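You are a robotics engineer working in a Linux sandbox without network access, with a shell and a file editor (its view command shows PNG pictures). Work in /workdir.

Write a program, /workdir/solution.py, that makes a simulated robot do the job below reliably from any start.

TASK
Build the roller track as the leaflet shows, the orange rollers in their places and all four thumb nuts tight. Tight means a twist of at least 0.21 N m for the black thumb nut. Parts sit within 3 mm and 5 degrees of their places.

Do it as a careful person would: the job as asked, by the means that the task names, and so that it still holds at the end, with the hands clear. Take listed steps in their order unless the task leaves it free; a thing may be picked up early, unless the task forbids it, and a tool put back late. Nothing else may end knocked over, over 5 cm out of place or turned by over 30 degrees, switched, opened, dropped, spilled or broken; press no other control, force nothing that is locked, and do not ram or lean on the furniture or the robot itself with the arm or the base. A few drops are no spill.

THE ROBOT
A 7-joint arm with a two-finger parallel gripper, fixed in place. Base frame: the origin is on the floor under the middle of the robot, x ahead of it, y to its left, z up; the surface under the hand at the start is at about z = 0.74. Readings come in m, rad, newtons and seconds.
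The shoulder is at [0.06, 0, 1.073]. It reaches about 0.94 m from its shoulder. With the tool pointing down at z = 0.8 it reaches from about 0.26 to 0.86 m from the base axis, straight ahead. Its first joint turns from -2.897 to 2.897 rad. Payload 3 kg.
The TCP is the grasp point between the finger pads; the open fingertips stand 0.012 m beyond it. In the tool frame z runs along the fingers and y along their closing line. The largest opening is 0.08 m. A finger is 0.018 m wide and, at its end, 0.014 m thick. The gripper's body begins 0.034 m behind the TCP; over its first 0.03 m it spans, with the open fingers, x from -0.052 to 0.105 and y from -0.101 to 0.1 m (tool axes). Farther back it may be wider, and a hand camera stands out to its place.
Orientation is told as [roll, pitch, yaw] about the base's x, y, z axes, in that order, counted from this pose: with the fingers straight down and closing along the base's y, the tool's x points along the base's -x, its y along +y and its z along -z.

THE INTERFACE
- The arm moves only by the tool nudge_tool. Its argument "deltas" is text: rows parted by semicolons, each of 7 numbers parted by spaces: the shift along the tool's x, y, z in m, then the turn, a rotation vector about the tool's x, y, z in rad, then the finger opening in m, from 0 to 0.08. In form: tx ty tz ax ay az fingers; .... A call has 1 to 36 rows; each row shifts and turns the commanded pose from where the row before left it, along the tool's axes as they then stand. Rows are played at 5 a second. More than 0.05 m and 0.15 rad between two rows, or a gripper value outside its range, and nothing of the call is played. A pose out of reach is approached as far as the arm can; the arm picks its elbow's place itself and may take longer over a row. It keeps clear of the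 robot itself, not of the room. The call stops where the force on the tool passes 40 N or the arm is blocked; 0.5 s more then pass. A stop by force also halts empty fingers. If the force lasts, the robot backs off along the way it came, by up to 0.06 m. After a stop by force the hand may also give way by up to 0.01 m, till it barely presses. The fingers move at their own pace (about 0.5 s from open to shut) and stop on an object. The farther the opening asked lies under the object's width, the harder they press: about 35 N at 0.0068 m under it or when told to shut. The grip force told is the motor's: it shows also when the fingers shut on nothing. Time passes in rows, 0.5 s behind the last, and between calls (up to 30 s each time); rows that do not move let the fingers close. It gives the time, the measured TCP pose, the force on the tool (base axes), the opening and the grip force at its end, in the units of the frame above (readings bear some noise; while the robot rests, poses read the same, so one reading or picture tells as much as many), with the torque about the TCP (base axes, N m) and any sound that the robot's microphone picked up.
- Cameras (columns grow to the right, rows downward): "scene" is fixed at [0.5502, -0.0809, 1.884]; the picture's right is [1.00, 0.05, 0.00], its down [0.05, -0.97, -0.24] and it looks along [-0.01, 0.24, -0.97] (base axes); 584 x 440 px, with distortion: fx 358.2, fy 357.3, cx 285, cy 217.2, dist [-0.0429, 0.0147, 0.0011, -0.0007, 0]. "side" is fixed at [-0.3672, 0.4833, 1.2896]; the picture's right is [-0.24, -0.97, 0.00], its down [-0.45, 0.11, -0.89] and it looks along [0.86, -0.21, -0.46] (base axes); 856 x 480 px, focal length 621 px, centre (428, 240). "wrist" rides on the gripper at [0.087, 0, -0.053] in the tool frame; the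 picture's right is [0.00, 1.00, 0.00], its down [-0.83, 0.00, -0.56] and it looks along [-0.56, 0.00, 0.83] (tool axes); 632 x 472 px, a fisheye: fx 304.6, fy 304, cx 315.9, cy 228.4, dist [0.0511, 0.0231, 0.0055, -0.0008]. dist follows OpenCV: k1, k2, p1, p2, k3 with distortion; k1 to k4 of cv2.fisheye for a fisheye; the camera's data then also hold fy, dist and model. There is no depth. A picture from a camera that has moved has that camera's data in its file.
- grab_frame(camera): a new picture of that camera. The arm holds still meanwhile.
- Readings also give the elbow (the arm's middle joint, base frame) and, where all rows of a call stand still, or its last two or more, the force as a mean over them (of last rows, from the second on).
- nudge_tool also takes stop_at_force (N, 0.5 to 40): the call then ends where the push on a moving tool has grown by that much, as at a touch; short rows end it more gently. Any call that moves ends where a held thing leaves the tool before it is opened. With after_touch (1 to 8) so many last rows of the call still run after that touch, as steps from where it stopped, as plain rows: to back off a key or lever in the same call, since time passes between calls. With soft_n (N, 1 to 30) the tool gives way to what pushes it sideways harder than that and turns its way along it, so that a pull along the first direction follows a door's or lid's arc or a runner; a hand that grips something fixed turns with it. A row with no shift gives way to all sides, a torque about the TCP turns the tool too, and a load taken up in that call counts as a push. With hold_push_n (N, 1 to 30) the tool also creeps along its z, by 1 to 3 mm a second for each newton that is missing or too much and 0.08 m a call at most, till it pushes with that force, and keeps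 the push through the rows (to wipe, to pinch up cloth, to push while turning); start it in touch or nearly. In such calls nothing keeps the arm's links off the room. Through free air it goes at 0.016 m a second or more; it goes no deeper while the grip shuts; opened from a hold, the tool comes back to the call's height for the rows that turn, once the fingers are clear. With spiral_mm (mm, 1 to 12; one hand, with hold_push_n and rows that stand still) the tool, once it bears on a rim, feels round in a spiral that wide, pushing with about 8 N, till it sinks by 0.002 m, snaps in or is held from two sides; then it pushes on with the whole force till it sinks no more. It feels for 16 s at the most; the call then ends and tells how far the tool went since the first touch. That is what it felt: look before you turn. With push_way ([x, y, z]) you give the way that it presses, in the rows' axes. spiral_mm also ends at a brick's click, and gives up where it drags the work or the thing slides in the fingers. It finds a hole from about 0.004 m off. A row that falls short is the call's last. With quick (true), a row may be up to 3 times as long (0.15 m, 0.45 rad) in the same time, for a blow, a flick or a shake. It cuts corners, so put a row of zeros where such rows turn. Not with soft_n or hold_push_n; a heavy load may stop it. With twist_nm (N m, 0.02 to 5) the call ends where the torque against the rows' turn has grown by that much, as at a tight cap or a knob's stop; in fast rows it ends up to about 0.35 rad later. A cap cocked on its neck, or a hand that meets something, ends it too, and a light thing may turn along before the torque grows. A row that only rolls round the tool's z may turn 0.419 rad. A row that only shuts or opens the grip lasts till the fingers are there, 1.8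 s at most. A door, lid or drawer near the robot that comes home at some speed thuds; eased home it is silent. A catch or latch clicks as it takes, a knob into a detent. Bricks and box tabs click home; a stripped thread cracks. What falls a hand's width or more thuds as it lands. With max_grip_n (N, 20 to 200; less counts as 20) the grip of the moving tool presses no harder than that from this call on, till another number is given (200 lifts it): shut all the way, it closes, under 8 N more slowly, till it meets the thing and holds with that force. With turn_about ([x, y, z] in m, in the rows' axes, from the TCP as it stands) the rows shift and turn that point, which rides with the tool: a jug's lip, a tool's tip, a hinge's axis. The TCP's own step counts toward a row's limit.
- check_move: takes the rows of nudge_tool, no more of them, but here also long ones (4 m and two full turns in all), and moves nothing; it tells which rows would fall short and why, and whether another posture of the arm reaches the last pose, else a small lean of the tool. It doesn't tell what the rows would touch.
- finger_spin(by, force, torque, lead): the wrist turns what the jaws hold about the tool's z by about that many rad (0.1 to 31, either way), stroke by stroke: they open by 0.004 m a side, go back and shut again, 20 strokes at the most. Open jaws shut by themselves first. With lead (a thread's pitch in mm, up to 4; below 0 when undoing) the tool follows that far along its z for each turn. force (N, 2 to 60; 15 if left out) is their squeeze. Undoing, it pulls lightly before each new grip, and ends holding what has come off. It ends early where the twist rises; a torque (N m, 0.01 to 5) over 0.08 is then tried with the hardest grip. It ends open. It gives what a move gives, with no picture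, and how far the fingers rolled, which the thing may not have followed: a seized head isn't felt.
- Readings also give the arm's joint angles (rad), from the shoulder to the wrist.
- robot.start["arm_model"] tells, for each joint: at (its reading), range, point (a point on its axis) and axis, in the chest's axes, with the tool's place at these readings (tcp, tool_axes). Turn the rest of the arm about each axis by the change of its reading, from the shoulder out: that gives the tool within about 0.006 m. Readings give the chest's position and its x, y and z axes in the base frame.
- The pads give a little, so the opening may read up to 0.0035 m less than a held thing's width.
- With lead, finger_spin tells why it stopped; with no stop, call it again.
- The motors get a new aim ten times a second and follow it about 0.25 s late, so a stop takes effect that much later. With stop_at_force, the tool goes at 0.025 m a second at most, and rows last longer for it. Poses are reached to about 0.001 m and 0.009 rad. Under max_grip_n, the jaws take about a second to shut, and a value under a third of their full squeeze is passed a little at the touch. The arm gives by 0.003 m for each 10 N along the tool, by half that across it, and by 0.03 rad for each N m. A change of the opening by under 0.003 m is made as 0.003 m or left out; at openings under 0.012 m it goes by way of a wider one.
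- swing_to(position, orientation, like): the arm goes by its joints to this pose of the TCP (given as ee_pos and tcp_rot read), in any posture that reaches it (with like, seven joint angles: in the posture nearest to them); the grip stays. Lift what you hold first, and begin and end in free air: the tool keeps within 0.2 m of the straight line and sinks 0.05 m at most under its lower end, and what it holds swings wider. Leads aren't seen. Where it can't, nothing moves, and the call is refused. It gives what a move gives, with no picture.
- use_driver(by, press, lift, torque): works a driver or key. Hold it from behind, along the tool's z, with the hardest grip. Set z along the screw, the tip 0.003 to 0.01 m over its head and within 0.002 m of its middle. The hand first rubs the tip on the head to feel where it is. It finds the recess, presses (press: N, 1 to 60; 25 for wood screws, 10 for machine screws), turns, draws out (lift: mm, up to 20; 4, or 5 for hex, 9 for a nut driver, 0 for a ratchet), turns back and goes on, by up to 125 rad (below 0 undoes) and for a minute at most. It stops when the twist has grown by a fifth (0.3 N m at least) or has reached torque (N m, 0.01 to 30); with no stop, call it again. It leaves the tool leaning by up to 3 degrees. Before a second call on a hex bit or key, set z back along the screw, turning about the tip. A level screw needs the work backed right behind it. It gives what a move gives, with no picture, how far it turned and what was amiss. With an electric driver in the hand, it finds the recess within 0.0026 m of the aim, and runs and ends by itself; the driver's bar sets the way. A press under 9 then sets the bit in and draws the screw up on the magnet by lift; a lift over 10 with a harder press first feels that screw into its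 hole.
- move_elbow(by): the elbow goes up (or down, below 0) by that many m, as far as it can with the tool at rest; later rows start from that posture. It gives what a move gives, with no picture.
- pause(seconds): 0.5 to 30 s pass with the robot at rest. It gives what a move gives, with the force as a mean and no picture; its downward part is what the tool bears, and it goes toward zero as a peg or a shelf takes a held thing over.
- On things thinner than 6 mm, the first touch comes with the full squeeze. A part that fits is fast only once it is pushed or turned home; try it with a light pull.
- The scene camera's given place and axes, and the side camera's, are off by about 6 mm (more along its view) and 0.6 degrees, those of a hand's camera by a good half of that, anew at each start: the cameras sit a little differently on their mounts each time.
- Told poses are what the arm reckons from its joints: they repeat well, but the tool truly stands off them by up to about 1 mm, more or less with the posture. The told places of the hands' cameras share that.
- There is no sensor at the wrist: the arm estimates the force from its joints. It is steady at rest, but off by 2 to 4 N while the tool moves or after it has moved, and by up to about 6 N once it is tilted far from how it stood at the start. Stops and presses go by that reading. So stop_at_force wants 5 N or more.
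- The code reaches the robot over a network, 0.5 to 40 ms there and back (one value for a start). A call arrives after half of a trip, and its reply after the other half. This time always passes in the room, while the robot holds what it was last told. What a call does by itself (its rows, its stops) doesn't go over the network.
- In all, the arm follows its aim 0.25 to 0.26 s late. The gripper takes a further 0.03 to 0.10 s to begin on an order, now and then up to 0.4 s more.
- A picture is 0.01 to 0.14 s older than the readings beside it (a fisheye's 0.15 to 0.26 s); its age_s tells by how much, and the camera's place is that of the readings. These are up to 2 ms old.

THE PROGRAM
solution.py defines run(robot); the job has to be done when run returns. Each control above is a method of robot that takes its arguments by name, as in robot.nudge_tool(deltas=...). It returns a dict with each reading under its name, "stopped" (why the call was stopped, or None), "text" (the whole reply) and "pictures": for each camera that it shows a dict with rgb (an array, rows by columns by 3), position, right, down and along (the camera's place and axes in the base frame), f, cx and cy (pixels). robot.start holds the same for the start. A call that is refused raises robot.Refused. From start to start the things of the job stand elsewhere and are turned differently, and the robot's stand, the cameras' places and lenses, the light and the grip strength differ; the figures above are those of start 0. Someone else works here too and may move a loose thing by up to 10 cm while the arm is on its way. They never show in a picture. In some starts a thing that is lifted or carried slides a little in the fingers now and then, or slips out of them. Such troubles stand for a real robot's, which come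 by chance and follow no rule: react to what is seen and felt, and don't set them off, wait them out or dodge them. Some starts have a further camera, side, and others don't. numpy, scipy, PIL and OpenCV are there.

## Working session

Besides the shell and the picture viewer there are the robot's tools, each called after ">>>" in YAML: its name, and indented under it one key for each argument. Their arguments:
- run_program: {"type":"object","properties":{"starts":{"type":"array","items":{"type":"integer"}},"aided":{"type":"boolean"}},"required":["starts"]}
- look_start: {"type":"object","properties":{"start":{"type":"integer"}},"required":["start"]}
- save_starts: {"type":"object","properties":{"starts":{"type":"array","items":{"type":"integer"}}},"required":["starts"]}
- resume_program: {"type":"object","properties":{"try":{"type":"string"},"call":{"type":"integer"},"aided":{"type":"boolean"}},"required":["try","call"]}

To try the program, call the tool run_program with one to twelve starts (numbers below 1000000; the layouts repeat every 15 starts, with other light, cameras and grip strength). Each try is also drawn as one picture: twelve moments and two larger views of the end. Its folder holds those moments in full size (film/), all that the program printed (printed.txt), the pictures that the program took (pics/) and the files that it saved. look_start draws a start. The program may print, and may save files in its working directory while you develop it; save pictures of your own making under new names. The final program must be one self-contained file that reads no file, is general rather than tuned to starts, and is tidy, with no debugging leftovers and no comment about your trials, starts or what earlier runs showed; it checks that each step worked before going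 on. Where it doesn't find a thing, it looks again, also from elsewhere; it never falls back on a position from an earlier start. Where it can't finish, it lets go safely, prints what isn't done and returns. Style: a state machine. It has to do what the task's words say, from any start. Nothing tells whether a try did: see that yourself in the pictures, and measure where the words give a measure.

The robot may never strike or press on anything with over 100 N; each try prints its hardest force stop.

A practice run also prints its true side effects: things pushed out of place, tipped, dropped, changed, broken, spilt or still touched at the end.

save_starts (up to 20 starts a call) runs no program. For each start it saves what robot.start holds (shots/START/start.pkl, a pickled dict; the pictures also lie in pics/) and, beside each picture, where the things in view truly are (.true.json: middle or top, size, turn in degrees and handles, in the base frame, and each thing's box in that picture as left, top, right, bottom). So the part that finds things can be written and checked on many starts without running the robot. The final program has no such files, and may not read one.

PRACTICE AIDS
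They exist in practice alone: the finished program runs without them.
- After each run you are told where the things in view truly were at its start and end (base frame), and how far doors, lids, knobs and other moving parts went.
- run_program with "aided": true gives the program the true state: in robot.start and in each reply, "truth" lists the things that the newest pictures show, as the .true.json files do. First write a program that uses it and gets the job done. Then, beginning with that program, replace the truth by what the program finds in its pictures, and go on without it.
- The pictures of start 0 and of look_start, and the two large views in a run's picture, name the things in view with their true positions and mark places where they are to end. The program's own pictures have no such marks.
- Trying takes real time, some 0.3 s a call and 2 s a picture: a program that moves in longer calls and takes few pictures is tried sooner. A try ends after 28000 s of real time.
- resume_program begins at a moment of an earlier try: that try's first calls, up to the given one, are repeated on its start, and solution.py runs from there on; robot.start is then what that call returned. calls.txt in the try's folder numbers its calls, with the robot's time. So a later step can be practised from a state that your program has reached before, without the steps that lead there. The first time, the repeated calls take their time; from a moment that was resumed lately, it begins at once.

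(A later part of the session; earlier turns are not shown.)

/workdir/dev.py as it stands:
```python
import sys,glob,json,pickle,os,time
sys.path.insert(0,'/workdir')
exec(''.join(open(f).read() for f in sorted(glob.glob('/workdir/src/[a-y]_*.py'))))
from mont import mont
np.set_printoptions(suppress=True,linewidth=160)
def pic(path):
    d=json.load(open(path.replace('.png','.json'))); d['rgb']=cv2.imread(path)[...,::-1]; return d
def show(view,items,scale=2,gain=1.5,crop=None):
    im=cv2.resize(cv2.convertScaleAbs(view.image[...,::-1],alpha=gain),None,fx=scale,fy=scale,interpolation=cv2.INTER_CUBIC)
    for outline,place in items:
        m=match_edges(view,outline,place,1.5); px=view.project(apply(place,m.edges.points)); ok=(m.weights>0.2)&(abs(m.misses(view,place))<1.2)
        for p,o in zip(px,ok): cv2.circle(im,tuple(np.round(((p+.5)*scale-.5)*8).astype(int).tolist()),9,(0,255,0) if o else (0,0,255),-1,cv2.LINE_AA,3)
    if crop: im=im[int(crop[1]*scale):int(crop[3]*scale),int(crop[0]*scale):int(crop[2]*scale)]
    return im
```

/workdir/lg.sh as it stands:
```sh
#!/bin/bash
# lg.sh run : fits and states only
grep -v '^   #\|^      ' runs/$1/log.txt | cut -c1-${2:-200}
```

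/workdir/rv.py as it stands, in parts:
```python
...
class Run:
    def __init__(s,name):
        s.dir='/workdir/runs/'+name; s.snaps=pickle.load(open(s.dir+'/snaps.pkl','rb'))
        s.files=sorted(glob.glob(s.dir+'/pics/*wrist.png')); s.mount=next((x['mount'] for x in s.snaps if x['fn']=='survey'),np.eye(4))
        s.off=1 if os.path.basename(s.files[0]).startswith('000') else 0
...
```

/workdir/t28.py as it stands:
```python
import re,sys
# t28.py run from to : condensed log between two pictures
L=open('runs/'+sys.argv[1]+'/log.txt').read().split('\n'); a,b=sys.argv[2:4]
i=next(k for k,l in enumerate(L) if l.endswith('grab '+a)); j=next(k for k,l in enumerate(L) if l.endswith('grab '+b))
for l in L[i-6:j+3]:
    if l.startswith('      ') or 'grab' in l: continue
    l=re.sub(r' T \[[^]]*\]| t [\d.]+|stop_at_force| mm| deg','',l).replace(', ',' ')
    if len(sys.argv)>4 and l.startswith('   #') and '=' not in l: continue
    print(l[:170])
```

View /workdir/v/rv.png

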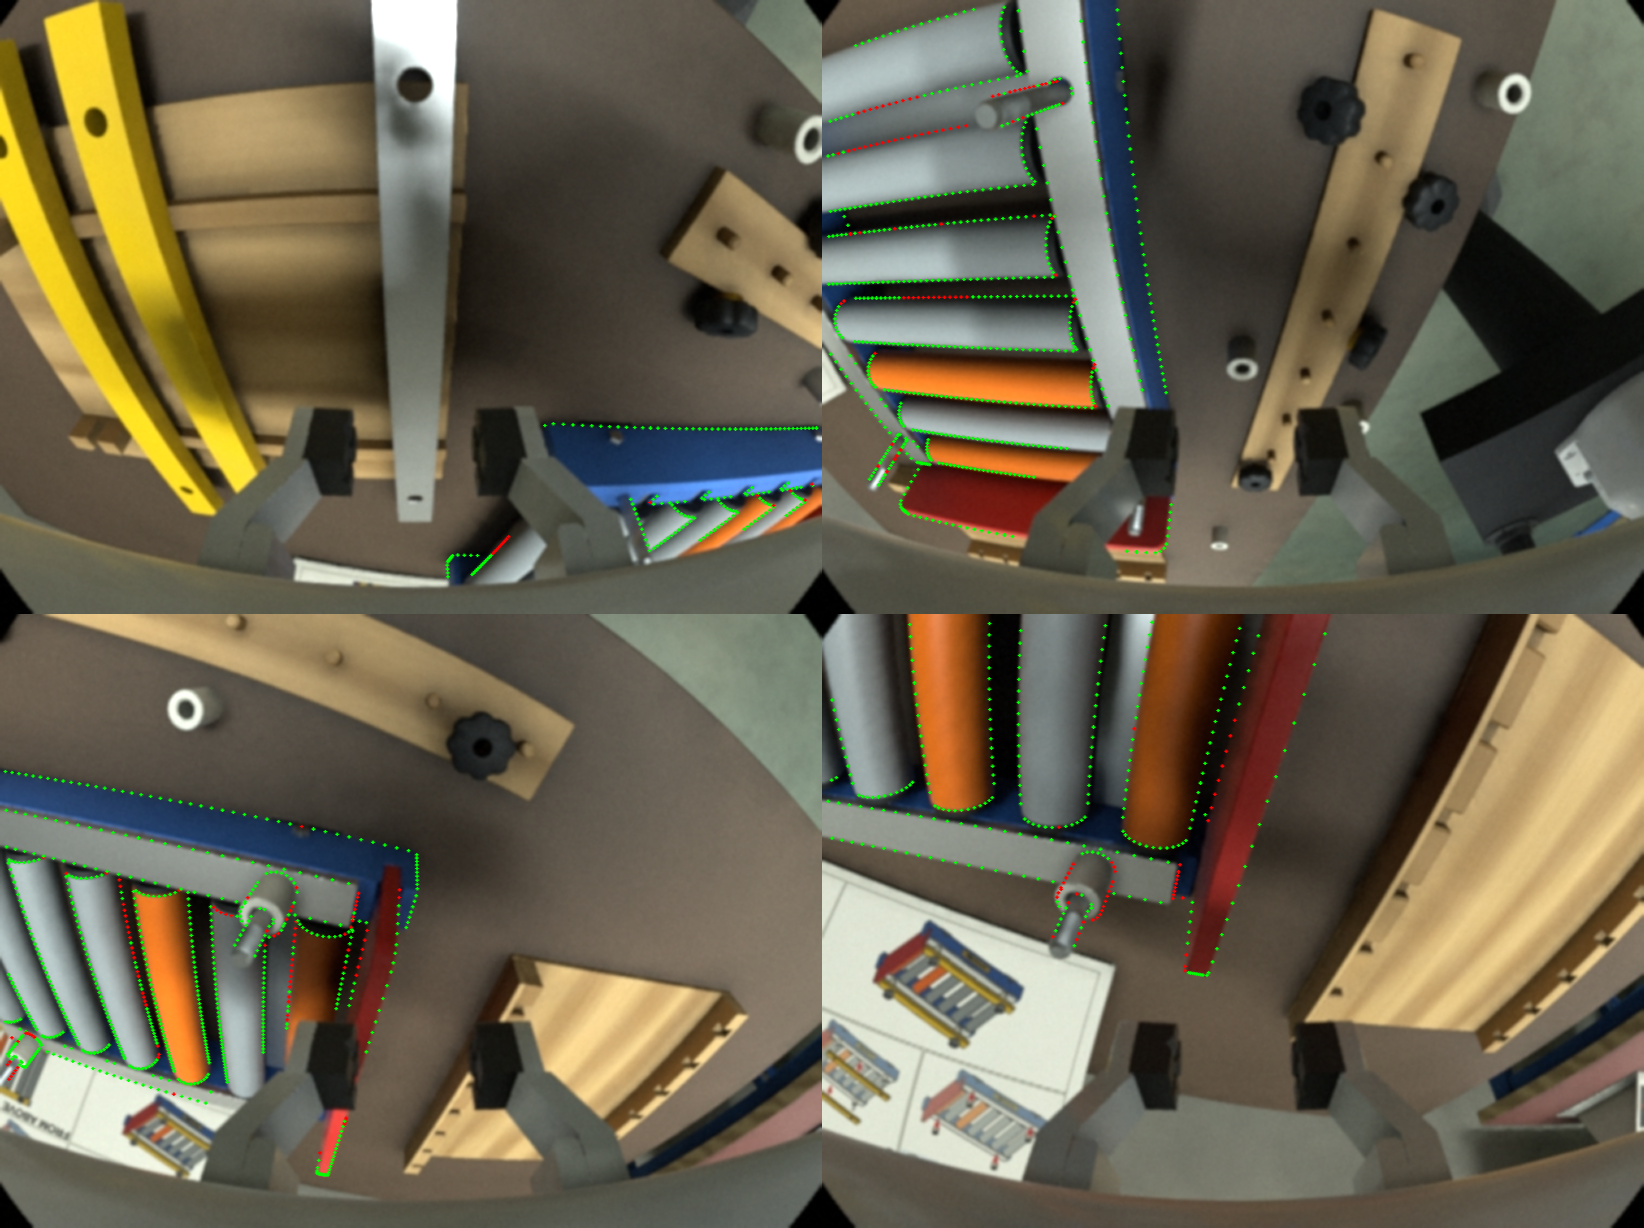

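```bash
cd /workdir && for r in 018_start1 018_start10; do grep -n 'insert>ALIGN spacer' runs/$r/log.txt; done; grep -B14 -m1 'insert>ALIGN spacer' runs/018_start1/log.txt | grep -v '^      ' | cut -c1-170; grep 'plan spacer' runs/018_start1/log.txt runs/018_start10/log.txt; python3 t28.py 018_start1 62 67 | cut -c1-170
```

```text
609:!! insert>ALIGN spacer @107
627:!! insert>ALIGN spacer @110
645:!! insert>ALIGN spacer @113
663:!! insert>ALIGN spacer @116
635:!! insert>ALIGN spacer @113
653:!! insert>ALIGN spacer @116
   fit_frame @105 OK q 0.68 n 1:0.0 30:0.8 263:0.8 [-1.1 0.0 0.0 mm; 0.0 0.0 -0.1 deg]
   #322  4  t 467.9 [0.7698, 0.4132, 0.8684] [0.005, -0.347, -0.269] F [1.6, 0.2, 0.9] T [0.07, 0.25, -0.17] w 0.0167 42.0 
   #323 grab 106
   fit_held @106 OK q 0.74 n 4:0.8 17:0.9 16:0.6 [-0.0 0.0 -0.0 mm; -0.0 -0.4 0.0 deg]
   fit_frame @106 OK q 0.65 n 2:0.1 30:0.7 220:0.8 [-0.0 0.6 0.0 mm; 0.0 0.0 0.0 deg]
   #324  4  t 469.4 [0.77, 0.4143, 0.8686] [-0.002, -0.337, -0.265] F [-0.1, -1.7, 1.0] T [0.09, 0.12, -0.08] w 0.0167 41.7 
== INSERT spacer
   #325  9 stop_at_force=14.0 t 471.9 [0.7702, 0.4148, 0.8625] [0.002, -0.342, -0.267] F [0.2, 0.0, 3.2] T [0.01, 0.22, -0.08] w 0.0167 41.9 STOP
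   #326  2  t 472.8 [0.77, 0.4134, 0.8626] [0.003, -0.335, -0.267] F [1.5, -0.2, 2.3] T [-0.02, 0.26, -0.06] w 0.0167 42.0 
   #327 grab 107
   fit_held @107 OK q 0.78 n 4:0.5 17:1.0 16:0.8 [-0.0 0.1 -0.7 mm; 0.0 0.1 -0.0 deg]
   fit_frame @107 OK q 0.62 n 2:0.0 28:0.6 221:0.8 [-0.0 0.2 0.0 mm; 0.0 0.0 0.0 deg]
   #328  5  t 474.5 [0.7706, 0.4135, 0.8817] [0.003, -0.333, -0.267] F [-0.3, 0.7, 0.1] T [-0.08, 0.19, -0.3] w 0.0167 41.7 
!! insert>ALIGN spacer @107
runs/018_start1/log.txt:   plan spacer from [0.4764 0.351  0.751 ] to [ 0.101 -0.103  0.017] offset 1 tilt -8 short 8
runs/018_start1/log.txt:   plan spacer from [0.5649 0.274  0.751 ] to [-0.119 -0.103  0.017] offset 1 tilt -15 short 6
runs/018_start1/log.txt:   plan spacer from [0.4326 0.4018 0.751 ] to [0.101 0.103 0.017] offset 2 tilt -20 short 2
runs/018_start1/log.txt:   plan spacer from [0.4878 0.215  0.749 ] to [-0.119  0.103  0.017] offset 11 tilt -50 short 0
runs/018_start10/log.txt:   plan spacer from [0.6317 0.0779 0.751 ] to [ 0.101 -0.103  0.017] offset -0 tilt -0 short 7
runs/018_start10/log.txt:   plan spacer from [0.4714 0.535  0.751 ] to [-0.119 -0.103  0.017] offset 0 tilt -0 short 7
runs/018_start10/log.txt:   plan spacer from [0.4686 0.3768 0.751 ] to [0.101 0.103 0.017] offset -2 tilt 20 short 11
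runs/018_start10/log.txt:   plan spacer from [0.3357 0.375  0.749 ] to [-0.119  0.103  0.017] offset 11 tilt -50 short 0
   fit_lying @61 OK q 1.00 1.00 n 60:1.0 44:1.0 [-0.9 0.0 -0.0; 0.0 -0.0 0.0]
== GRASP end stop
   #178  4  [0.8852 -0.0167 0.8384] [0.005 -0.49 1.092] F [0.5 0.4 0.0] w 0.024 0.2 
   #179  1 =8.0 [0.8856 -0.0166 0.8082] [0.005 -0.493 1.094] F [2.1 0.8 0.8] w 0.024 0.0 
   #180  1  [0.8855 -0.0166 0.8079] [0.005 -0.491 1.094] F [1.1 0.5 0.0] w 0.0077 42.0 
   fit_held @62 OK q 0.60 0.86 n 44:0.9 [-2.3 0.2 -0.1; -0.0 0.4 -0.0] [-2.3 0.2 -0.1; -0.0 0.4 -0.0]
== CARRY end stop
   #182  2  [0.885 -0.0164 0.8282] [0.005 -0.487 1.093] F [2.3 0.0 -3.0] w 0.0077 42.0 
   #183  17  [0.6645 0.237 0.9282] [0.001 -0.489 0.773] F [1.1 -0.4 -1.6] w 0.0077 41.8 
== ALIGN end stop
   fit_held @63 OK q 0.70 0.75 n 60:0.8 44:0.7 [-0.9 0.1 -0.0; -0.0 -0.0 -0.0] [-0.8 0.1 1.6; -0.0 -0.9 -0.0]
   fit_frame @63 OK q 0.90 n 116:1.0 20:1.0 13:0.5 96:0.9 506:0.9 [0.3 -0.3 0.0; 0.0 0.0 0.1]
   #185  9  [0.6668 0.2385 0.8526] [0.005 -0.496 0.771] F [0.3 2.4 0.8] w 0.0077 41.9 
   fit_held @64 OK q 0.75 0.77 n 44:0.8 [-0.1 -0.0 0.0; -0.0 0.0 0.0] [-0.1 -0.0 0.2; -0.0 -0.1 0.0]
   fit_frame @64 OK q 0.82 n 65:1.0 17:1.0 12:0.1 62:0.8 357:0.9 [0.2 0.0 0.0; 0.0 0.0 -0.0]
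   #187  4  [0.6668 0.2385 0.8527] [0.005 -0.496 0.771] F [0.3 2.5 0.8] w 0.0077 41.4 
== INSERT end stop
   #188  8 =14.0 [0.6666 0.2384 0.8361] [0.007 -0.495 0.772] F [0.5 -0.4 0.4] w 0.0077 42.0 
   #189  2  [0.6667 0.2384 0.8363] [0.005 -0.496 0.773] F [0.4 -0.4 0.4] w 0.0077 42.1 
   fit_held @65 OK q 0.83 0.82 n 44:0.8 [0.9 0.0 0.0; -0.0 0.0 0.0] [1.2 0.0 0.1; -0.0 -0.0 0.0]
   fit_frame @65 OK q 0.81 n 56:1.0 17:1.0 12:0.2 62:0.7 319:0.9 [0.0 0.2 0.0; 0.0 0.0 -0.0]
   #191  5 =7.0 [0.6681 0.2395 0.8195] [0.005 -0.501 0.772] F [1.5 2.0 1.9] w 0.0077 42.1 
== RELEASE end stop
   #192  1  [0.6681 0.2396 0.8194] [0.007 -0.501 0.771] F [-0.4 -0.6 0.0] w 0.0238 0.1 
   #193  2  [0.6669 0.239 0.8392] [0.009 -0.501 0.77] F [3.0 -0.2 -0.4] w 0.0238 0.1 
   #194  4  [0.6672 0.2386 0.8845] [0.002 -0.499 0.773] F [1.8 0.1 -1.2] w 0.0238 0.0 
== CHECK end stop
   #196  9  [0.6251 0.281 0.8849] [0.002 -0.499 0.773] F [2.1 -1.8 -0.3] w 0.0238 0.0 
   fit_seated @67 OK q 0.70 n 113:0.7 77:0.7 [5.0 -0.2 -0.6; 0.1 0.0 -0.3]
!! unseated end stop @67
```

```bash
cd /workdir && python3 rv.py 2 1.2 018_start1:61,62,64,67; for r in runs/018_*; do echo -n "$r "; awk '/== GRASP end stop/{f=1} /== CHOOSE/{f=0} f' $r/log.txt | grep 'fit_held\|fit_seated' | sed 's/.*\(fit_[a-z]*\).* n [^[]*\[\([^;]*\) mm.*/\1 \2;/; s/fit_held//' | tr '\n' ' '; grep 'plan end stop' $r/log.txt | sed 's/.*offset/ offset/' | tr '\n' ' '; echo; done
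```

```text
runs/018_start1  -2.3 0.2 -0.1;  -0.9 0.1 -0.0;  -0.1 -0.0 0.0;  0.9 0.0 0.0; fit_seated 5.0 -0.2 -0.6;  -0.4 0.3 -1.6;  0.3 0.1 -0.0;  -0.1 -0.1 -0.0;  0.1 0.0 -0.0; fit_seated 0.4 0.2 0.2;  offset 98 tilt -28 short 0  offset 98 tilt -28 short 0  offset 30 tilt -0 short 0 
runs/018_start10  0.1 -0.0 -0.0;  -0.1 0.0 -0.0;  0.1 -0.1 -1.1;  -0.1 0.0 -0.0; fit_seated -0.2 0.1 0.2;  offset 30 tilt -10 short 0 
runs/018_start11  -0.5 0.3 -1.3;  0.0 0.0 -0.0;  0.0 0.0 -0.0;  -0.0 0.0 -0.0; fit_seated 0.0 0.2 0.2;  offset 30 tilt -0 short 0 
runs/018_start12  -0.3 0.3 -0.0;  0.1 -0.0 -0.0;  0.0 0.0 -0.0;  0.0 -0.0 -0.0; fit_seated -0.5 0.1 -0.0;  offset 30 tilt -0 short 0 
runs/018_start13  0.5 0.3 -0.4;  -0.8 -0.1 -0.0;  0.8 -0.0 0.0;  0.0 -0.0 -0.0; fit_seated 0.2 0.6 -0.3;  offset 45 tilt -10 short 0 
runs/018_start14  -0.3 0.7 -0.0;  -0.0 -0.0 -0.0;  -0.0 0.1 -0.0;  -0.0 -0.1 -1.9; fit_seated 0.7 0.2 -0.0;  offset 30 tilt -0 short 0 
runs/018_start2  -0.5 0.5 -0.0;  0.0 -0.0 -0.0;  0.0 -0.1 -0.0;  -0.1 0.2 -0.0; fit_seated 0.2 -0.0 -0.1;  offset 30 tilt -0 short 0 
runs/018_start4  -0.3 0.2 -0.0;  0.0 0.1 -0.0;  0.0 -0.1 -1.6;  -0.2 0.0 -0.0; fit_seated 2.1 -0.1 6.8;  0.1 0.1 1.9;  0.0 0.0 0.0;  -0.0 -0.0 0.0;  -0.3 -0.0 0.0; fit_seated -0.0 -0.1 -0.2;  offset 30 tilt -0 short 0  offset 30 tilt -0 short 0 
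runs/018_start5  -1.2 0.4 -2.3;  0.0 0.1 0.0;  -0.1 -0.1 -0.0;  -0.1 0.0 0.0; fit_seated -0.2 0.1 -0.5;  offset 30 tilt -0 short 0 
runs/018_start6  0.1 -0.5 -4.7;  -0.0 -0.0 -0.0;  -0.0 0.0 -0.0;  -0.0 -0.0 -0.0; fit_seated 0.3 -0.5 -0.0;  offset 30 tilt -0 short 0 
runs/018_start7  0.3 0.1 -0.0;  0.0 0.0 -0.0;  -0.0 -0.1 -1.7;  0.0 -0.0 -0.0; fit_seated 0.3 0.4 0.3;  offset 30 tilt -0 short 0 
runs/018_start9  -0.6 0.2 -0.0;  -0.0 0.0 -0.0;  0.0 -0.1 -1.5;  -0.0 -0.0 -0.0; fit_seated -1.2 0.2 0.3;  offset 30 tilt -0 short 0 
```

View /workdir/v/rv.png

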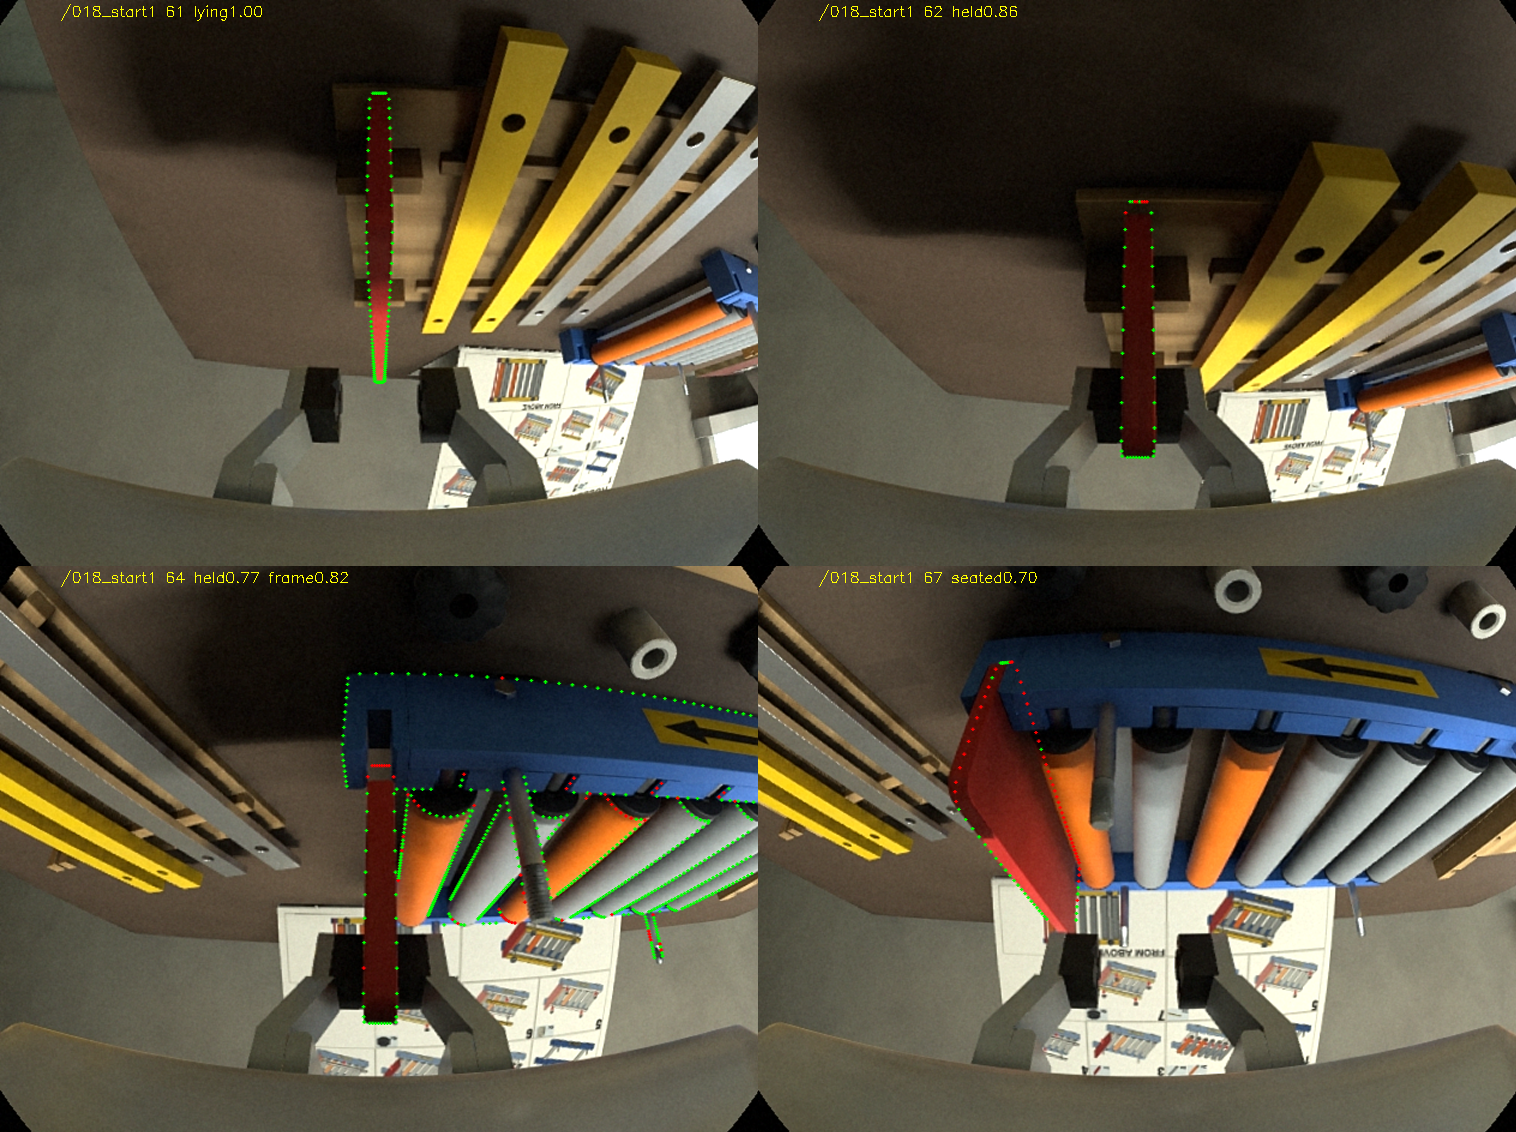

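```bash
cd /workdir && python3 t28.py 018_start1 103 121 s | grep 'fit_\|ALIGN sp.*@\|STOP' | cut -c1-130; python3 rv.py 2 1.2 018_start1:106,118 018_start10:112,118
```

```text
   fit_seated @102 OK q 0.77 n 22:0.9 48:0.8 32:0.6 [-0.4 -0.4 0.4; 3.2 0.2 -0.0]
   fit_lying @103 OK q 0.83 0.82 n 12:0.9 24:0.9 16:0.6 [-0.4 0.3 -0.0; -0.0 -0.0 0.0]
   fit_held @104 OK q 0.83 n 18:0.8 [1.3 0.1 0.3; -0.0 0.1 0.0]
   fit_held @105 OK q 0.78 n 4:0.9 17:0.8 16:0.7 [-0.1 0.2 -2.6; -0.0 -0.4 0.0]
   fit_frame @105 OK q 0.68 n 1:0.0 30:0.8 263:0.8 [-1.1 0.0 0.0; 0.0 0.0 -0.1]
   fit_held @106 OK q 0.74 n 4:0.8 17:0.9 16:0.6 [-0.0 0.0 -0.0; -0.0 -0.4 0.0]
   fit_frame @106 OK q 0.65 n 2:0.1 30:0.7 220:0.8 [-0.0 0.6 0.0; 0.0 0.0 0.0]
   #325  9 =14.0 [0.7702 0.4148 0.8625] [0.002 -0.342 -0.267] F [0.2 0.0 3.2] w 0.0167 41.9 STOP
   fit_held @107 OK q 0.78 n 4:0.5 17:1.0 16:0.8 [-0.0 0.1 -0.7; 0.0 0.1 -0.0]
   fit_frame @107 OK q 0.62 n 2:0.0 28:0.6 221:0.8 [-0.0 0.2 0.0; 0.0 0.0 0.0]
!! insert>ALIGN spacer @107
   fit_held @108 OK q 0.77 n 4:0.5 17:1.0 16:0.7 [0.0 0.1 0.1; -0.0 0.1 -0.0]
   fit_frame @108 OK q 0.68 n 2:0.0 30:0.8 271:0.8 [0.0 -0.8 0.0; 0.0 0.0 0.0]
   fit_held @109 OK q 0.75 n 4:0.8 17:0.9 16:0.6 [0.0 -0.2 0.7; -0.0 -0.4 0.0]
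   fit_frame @109 OK q 0.70 n 2:0.1 30:0.6 261:0.9 [-0.2 0.0 0.0; 0.0 0.0 -0.0]
   #333  8 =14.0 [0.7691 0.4144 0.8626] [0.005 -0.333 -0.267] F [-0.4 -0.9 5.2] w 0.0167 41.5 STOP
   fit_held @110 OK q 0.75 n 4:0.5 17:0.9 16:0.7 [-0.0 0.0 -0.0; -0.0 -0.3 0.0]
   fit_frame @110 OK q 0.67 n 3:0.0 28:0.6 223:0.9 [0.4 -0.8 0.0; 0.0 0.0 -0.0]
!! insert>ALIGN spacer @110
   fit_held @111 OK q 0.77 n 4:0.5 17:1.0 16:0.7 [-0.0 0.0 -0.0; -0.0 -0.1 0.0]
   fit_frame @111 OK q 0.68 n 2:0.0 30:0.7 276:0.9 [-0.2 0.8 0.0; 0.0 0.0 0.0]
   fit_held @112 OK q 0.77 n 4:0.5 17:1.0 16:0.7 [0.0 -0.0 0.0; -0.0 -0.0 0.0]
   fit_frame @112 OK q 0.69 n 2:0.0 30:0.7 257:0.9 [-0.2 0.3 0.0; 0.0 0.0 -0.0]
   #341  8 =14.0 [0.7725 0.413 0.86] [0.003 -0.327 -0.269] F [-0.8 -2.9 -1.2] w 0.0167 41.9 STOP
   fit_held @113 OK q 0.75 n 4:0.5 17:0.9 16:0.8 [0.0 0.0 0.0; -0.0 -0.1 0.0]
   fit_frame @113 OK q 0.52 n 2:0.0 28:0.2 215:0.8 [0.2 0.2 0.0; 0.0 0.0 0.0]
!! insert>ALIGN spacer @113
   fit_held @114 OK q 0.77 n 4:0.5 17:1.0 16:0.7 [0.0 0.0 0.0; -0.0 -0.0 0.0]
   fit_frame @114 OK q 0.65 n 2:0.0 30:0.8 272:0.8 [-0.2 -0.4 0.0; 0.0 0.0 0.0]
   fit_held @115 OK q 0.79 n 4:0.7 17:0.9 16:0.7 [-0.0 -0.0 -0.0; -0.0 -0.0 0.0]
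   fit_frame @115 OK q 0.69 n 2:0.0 30:0.7 263:0.9 [-0.0 0.3 0.0; 0.0 0.0 -0.0]
   #349  8 =14.0 [0.7711 0.416 0.8626] [0.009 -0.333 -0.269] F [-0.4 -0.1 1.5] w 0.0167 42.3 STOP
   fit_held @116 OK q 0.84 n 4:0.7 17:0.9 16:0.8 [0.0 0.0 0.0; -0.0 -0.0 0.0]
   fit_frame @116 OK q 0.59 n 3:0.0 30:0.6 226:0.8 [0.2 0.2 0.0; 0.0 0.0 -0.0]
!! insert>ALIGN spacer @116
   fit_held @117 OK q 0.81 n 4:0.5 17:1.0 16:0.8 [0.0 0.0 0.0; -0.0 -0.1 0.0]
   fit_frame @117 OK q 0.71 n 2:0.1 30:0.9 275:0.8 [0.1 -0.2 0.0; 0.0 0.0 0.0]
   fit_held @118 OK q 0.85 n 4:0.8 17:1.0 16:0.8 [-0.0 -0.0 -0.0; -0.0 0.1 -0.0]
   fit_frame @118 OK q 0.65 n 2:0.1 30:0.4 260:0.9 [-0.5 0.0 0.0; 0.0 0.0 -0.0]
   fit_held @119 OK q 0.87 n 4:1.0 17:0.9 16:0.8 [0.0 -0.0 0.0; -0.0 -0.1 0.0]
   fit_frame @119 OK q 0.52 n 3:0.0 22:0.1 215:0.8 [0.2 0.4 0.0; 0.0 0.0 0.0]
   fit_seated @121 OK q 0.77 n 26:0.8 48:0.9 32:0.6 [0.0 -1.3 0.1; 1.5 -1.4 -0.0]
```

View /workdir/v/rv.png

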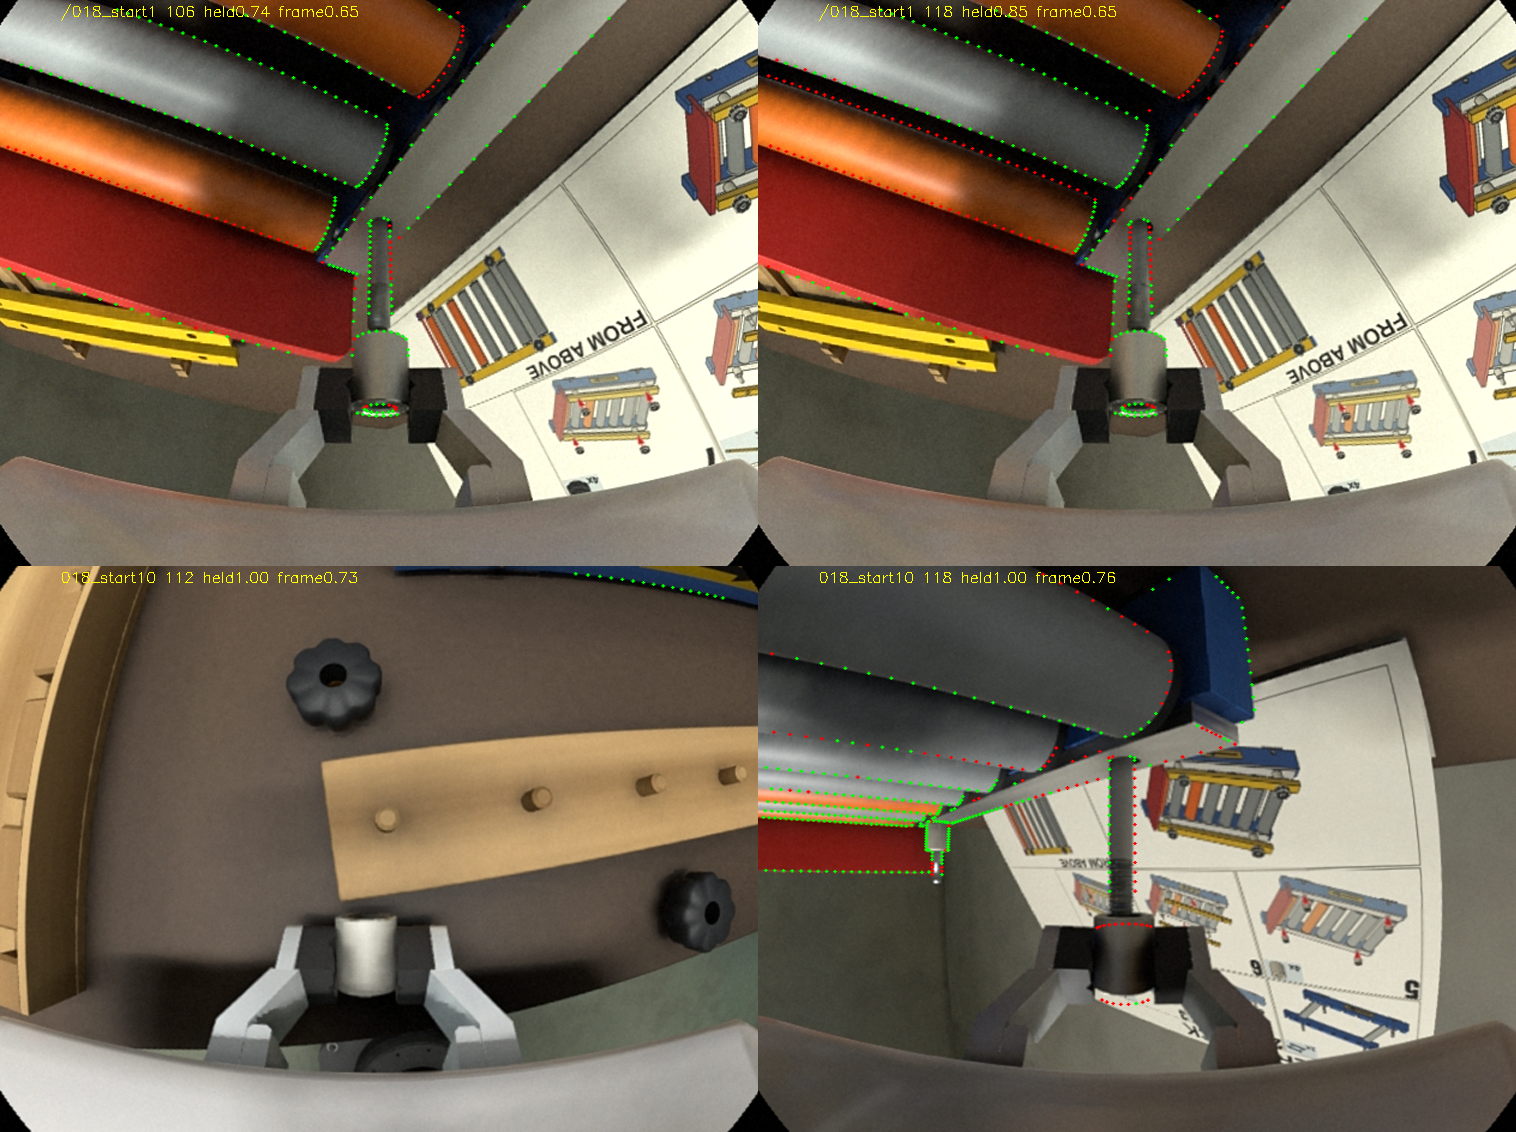

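```bash
cd /workdir && for r in runs/018_*; do echo $r $(ls $r/pics/*wrist.png | wc -l) $(grep -c grab $r/log.txt) $(ls $r/pics/*wrist.png | sed -n '1p;$p' | xargs -n1 basename); done; ./lg.sh 018_start10 150 | awk '/plan thumb nut/{f=1} f' | grep -v 'TURN_NUT\|left' | head -60; grep -h '^      thumb' runs/018_start10/log.txt
```

```text
runs/018_start1 179 178 000_wrist.png 883_wrist.png
runs/018_start10 208 207 000_wrist.png 950_wrist.png
runs/018_start11 164 163 000_wrist.png 831_wrist.png
runs/018_start12 194 193 000_wrist.png 921_wrist.png
runs/018_start13 189 188 000_wrist.png 878_wrist.png
runs/018_start14 174 173 000_wrist.png 880_wrist.png
runs/018_start2 167 166 000_wrist.png 936_wrist.png
runs/018_start4 180 179 000_wrist.png 874_wrist.png
runs/018_start5 168 167 000_wrist.png 809_wrist.png
runs/018_start6 160 159 000_wrist.png 801_wrist.png
runs/018_start7 166 165 000_wrist.png 821_wrist.png
runs/018_start9 186 185 000_wrist.png 867_wrist.png
   plan thumb nut from [0.4162 0.2808 0.749 ] to [ 0.101  -0.103   0.0563] offset -0 tilt -0 short 0
== INSPECT thumb nut
   fit_lying @148 OK q 0.75 0.74 n 48:0.6 16:1.0 [-0.5 -0.4 -0.0 mm; 0.0 0.0 -0.0 deg]
== GRASP thumb nut
   fit_held @149 OK q 0.59 n 28:0.3 16:1.0 [-0.2 0.0 -0.0 mm; 0.0 -0.2 -0.0 deg]
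== CARRY thumb nut
== ALIGN thumb nut
   fit_held @150 OK q 0.93 n 29:1.0 16:0.9 [0.0 0.0 0.1 mm; 0.0 0.1 0.0 deg]
   fit_frame @150 OK q 0.95 n 51:0.9 19:1.0 8:1.0 589:0.9 [-0.3 -0.5 0.0 mm; 0.0 0.0 0.2 deg]
   fit_held @151 OK q 0.96 n 29:0.9 16:1.0 [0.0 0.0 0.0 mm; -0.0 -0.1 -0.0 deg]
   fit_frame @151 OK q 0.89 n 51:0.9 15:1.0 2:0.5 460:0.9 [0.0 0.2 0.0 mm; 0.0 0.0 0.0 deg]
== INSERT thumb nut
   fit_held @152 OK q 0.95 n 28:0.9 16:1.0 [0.0 0.0 0.0 mm; 0.0 -0.2 -0.0 deg]
   fit_frame @152 OK q 0.94 n 53:0.9 13:1.0 397:0.9 [0.0 -0.2 0.0 mm; 0.0 0.0 0.1 deg]
== RELEASE thumb nut
== CHECK thumb nut
   fit_seated @154 OK q 0.99 n 96:1.0 32:1.0 [0.0 -0.2 -0.9 mm; -0.7 -0.4 0.0 deg]
== REACH_NUT thumb nut
   stroke tilt 0 first 2.88 last -0.42
== CHECK_NUT thumb nut
   fit_seated @156 OK q 0.75 n 96:0.8 32:0.6 [0.5 -0.6 -1.0 mm; 0.3 -0.6 -0.0 deg]
== CHOOSE 
   plan thumb nut from [0.3977 0.4343 0.749 ] to [-0.119  -0.103   0.0563] offset -0 tilt -0 short 0
== INSPECT thumb nut
   fit_lying @157 OK q 0.78 0.76 n 48:0.6 16:1.0 [-0.4 -0.1 -0.0 mm; 0.0 0.0 0.0 deg]
== GRASP thumb nut
   fit_held @158 OK q 0.56 n 34:0.3 16:1.0 [-0.1 -0.0 -0.0 mm; 0.0 0.1 -0.0 deg]
== CARRY thumb nut
== ALIGN thumb nut
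   fit_held @159 OK q 1.00 n 33:1.0 16:1.0 [0.0 0.1 0.1 mm; -0.0 -0.2 -0.0 deg]
   fit_frame @159 OK q 0.93 n 47:1.0 15:1.0 6:0.7 539:1.0 [-0.3 1.1 0.0 mm; 0.0 0.0 0.4 deg]
   fit_held @160 OK q 1.00 n 33:1.0 16:1.0 [0.0 0.0 0.0 mm; -0.0 -0.1 -0.0 deg]
   fit_frame @160 OK q 0.88 n 45:1.0 16:1.0 4:0.2 443:1.0 [1.0 -1.2 0.0 mm; 0.0 0.0 -0.5 deg]
== INSERT thumb nut
   fit_held @161 OK q 0.96 n 34:0.9 16:1.0 [-0.0 -0.0 -0.3 mm; -0.0 -0.3 -0.0 deg]
   fit_frame @161 OK q 0.96 n 43:1.0 23:1.0 401:0.9 [0.1 0.5 0.0 mm; 0.0 0.0 0.0 deg]
== RELEASE thumb nut
== CHECK thumb nut
   fit_seated @163 OK q 1.00 n 96:1.0 32:1.0 [-0.5 -1.0 -0.5 mm; -1.0 -0.1 -0.0 deg]
== REACH_NUT thumb nut
   stroke tilt 0 first 3.23 last -0.07
== CHECK_NUT thumb nut
   fit_seated @165 OK q 0.81 n 96:0.9 32:0.6 [-0.6 -0.9 -1.2 mm; 0.7 -0.6 0.0 deg]
== CHOOSE 
   plan thumb nut from [0.5699 0.1225 0.749 ] to [-0.119   0.103   0.0563] offset 0 tilt -8 short 0
== INSPECT thumb nut
   fit_lying @166 FAIL q 0.48 0.46 n 48:0.2 16:1.0 [-0.7 0.0 0.0 mm; 0.3 -0.5 0.0 deg]
   fit_lying @167 FAIL q 0.49 0.49 n 48:0.2 16:1.0 [-0.7 -0.1 0.0 mm; 0.1 -0.0 0.0 deg]
!! inspect>SURVEY thumb nut @167
== SURVEY 
   fit_frame @177 OK q 0.80 n 404:0.6 304:0.9 63:0.7 8031:0.8 [-0.2 -0.5 0.0 mm; 0.0 0.0 -0.1 deg]
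   mount [3.8 4.2 -5.9 mm; -0.3 0.2 0.2 deg] frame [0.6482 0.414  0.785 ] -46.05267474176934 cpu 36
== CHOOSE 
   plan thumb nut from [0.5699 0.1224 0.749 ] to [-0.119   0.103   0.0563] offset 0 tilt -8 short 0
== INSPECT thumb nut
   fit_lying @178 FAIL q 0.49 0.48 n 48:0.2 16:1.0 [-0.7 -0.0 -0.0 mm; 0.8 -0.6 0.0 deg]
   fit_lying @179 FAIL q 0.50 0.50 n 48:0.2 16:1.0 [-0.7 -0.0 -0.0 mm; -0.0 -0.0 -0.0 deg]
!! inspect>SURVEY thumb nut @179
== SURVEY 
   fit_frame @189 OK q 0.80 n 446:0.6 330:0.9 92:0.8 10064:0.8 [0.1 -0.1 0.0 mm; 0.0 0.0 0.0 deg]
      thumb nut [0.5699 0.1225 0.749 ] yaw 0 slant 0
      thumb nut [0.4162 0.2808 0.749 ] yaw -0 slant 0
      thumb nut [0.582  0.2694 0.749 ] yaw 0 slant 0
      thumb nut [0.3977 0.4343 0.749 ] yaw 0 slant 0
      thumb nut [0.5699 0.1224 0.749 ] yaw 0 slant 0
      thumb nut [0.5818 0.2692 0.749 ] yaw -0 slant 0
      thumb nut [0.5699 0.1226 0.749 ] yaw -0 slant 0
      thumb nut [0.5821 0.2693 0.749 ] yaw -0 slant 0
```

```bash
cd /workdir && sed -i "s#s.files=sorted(glob.glob(s.dir+'/pics/\*wrist.png'))#s.files=sorted(glob.glob(s.dir+'/pics/*wrist.png'),key=lambda f:int(os.path.basename(f).split('_')[0]))#" rv.py && grep -h 'fit_lying' -B3 runs/018_*/log.txt | grep -A3 'INSPECT thumb' | grep fit_lying | awk '{print $5}' | sort -n | tr '\n' ' '; grep -l FAIL runs/018_*/log.txt | while read f; do echo $f $(grep FAIL $f | awk '{print $1 $2}'); done; python3 rv.py 2 1.2 018_start10:166,-167,112,118
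```

```text
0.45 0.47 0.48 0.49 0.49 0.49 0.49 0.52 0.52 0.53 0.53 0.54 0.54 0.54 0.59 0.60 0.61 0.61 0.62 0.64 0.64 0.64 0.65 0.65 0.66 0.67 0.68 0.70 0.71 0.72 0.72 0.74 0.75 0.75 0.83 0.87 0.87 0.88 0.92 0.96 runs/018_start1/log.txt fit_held@144
runs/018_start10/log.txt fit_lying@166 fit_lying@167 fit_lying@178 fit_lying@179
runs/018_start11/log.txt fit_lying@126 fit_lying@154 fit_held@156
runs/018_start12/log.txt fit_lying@184 fit_held@186
runs/018_start13/log.txt fit_held@154 fit_held@163
runs/018_start2/log.txt fit_lying@130
runs/018_start4/log.txt fit_held@145
runs/018_start6/log.txt fit_held@103 fit_lying@123 fit_held@125
runs/018_start9/log.txt fit_held@178
```

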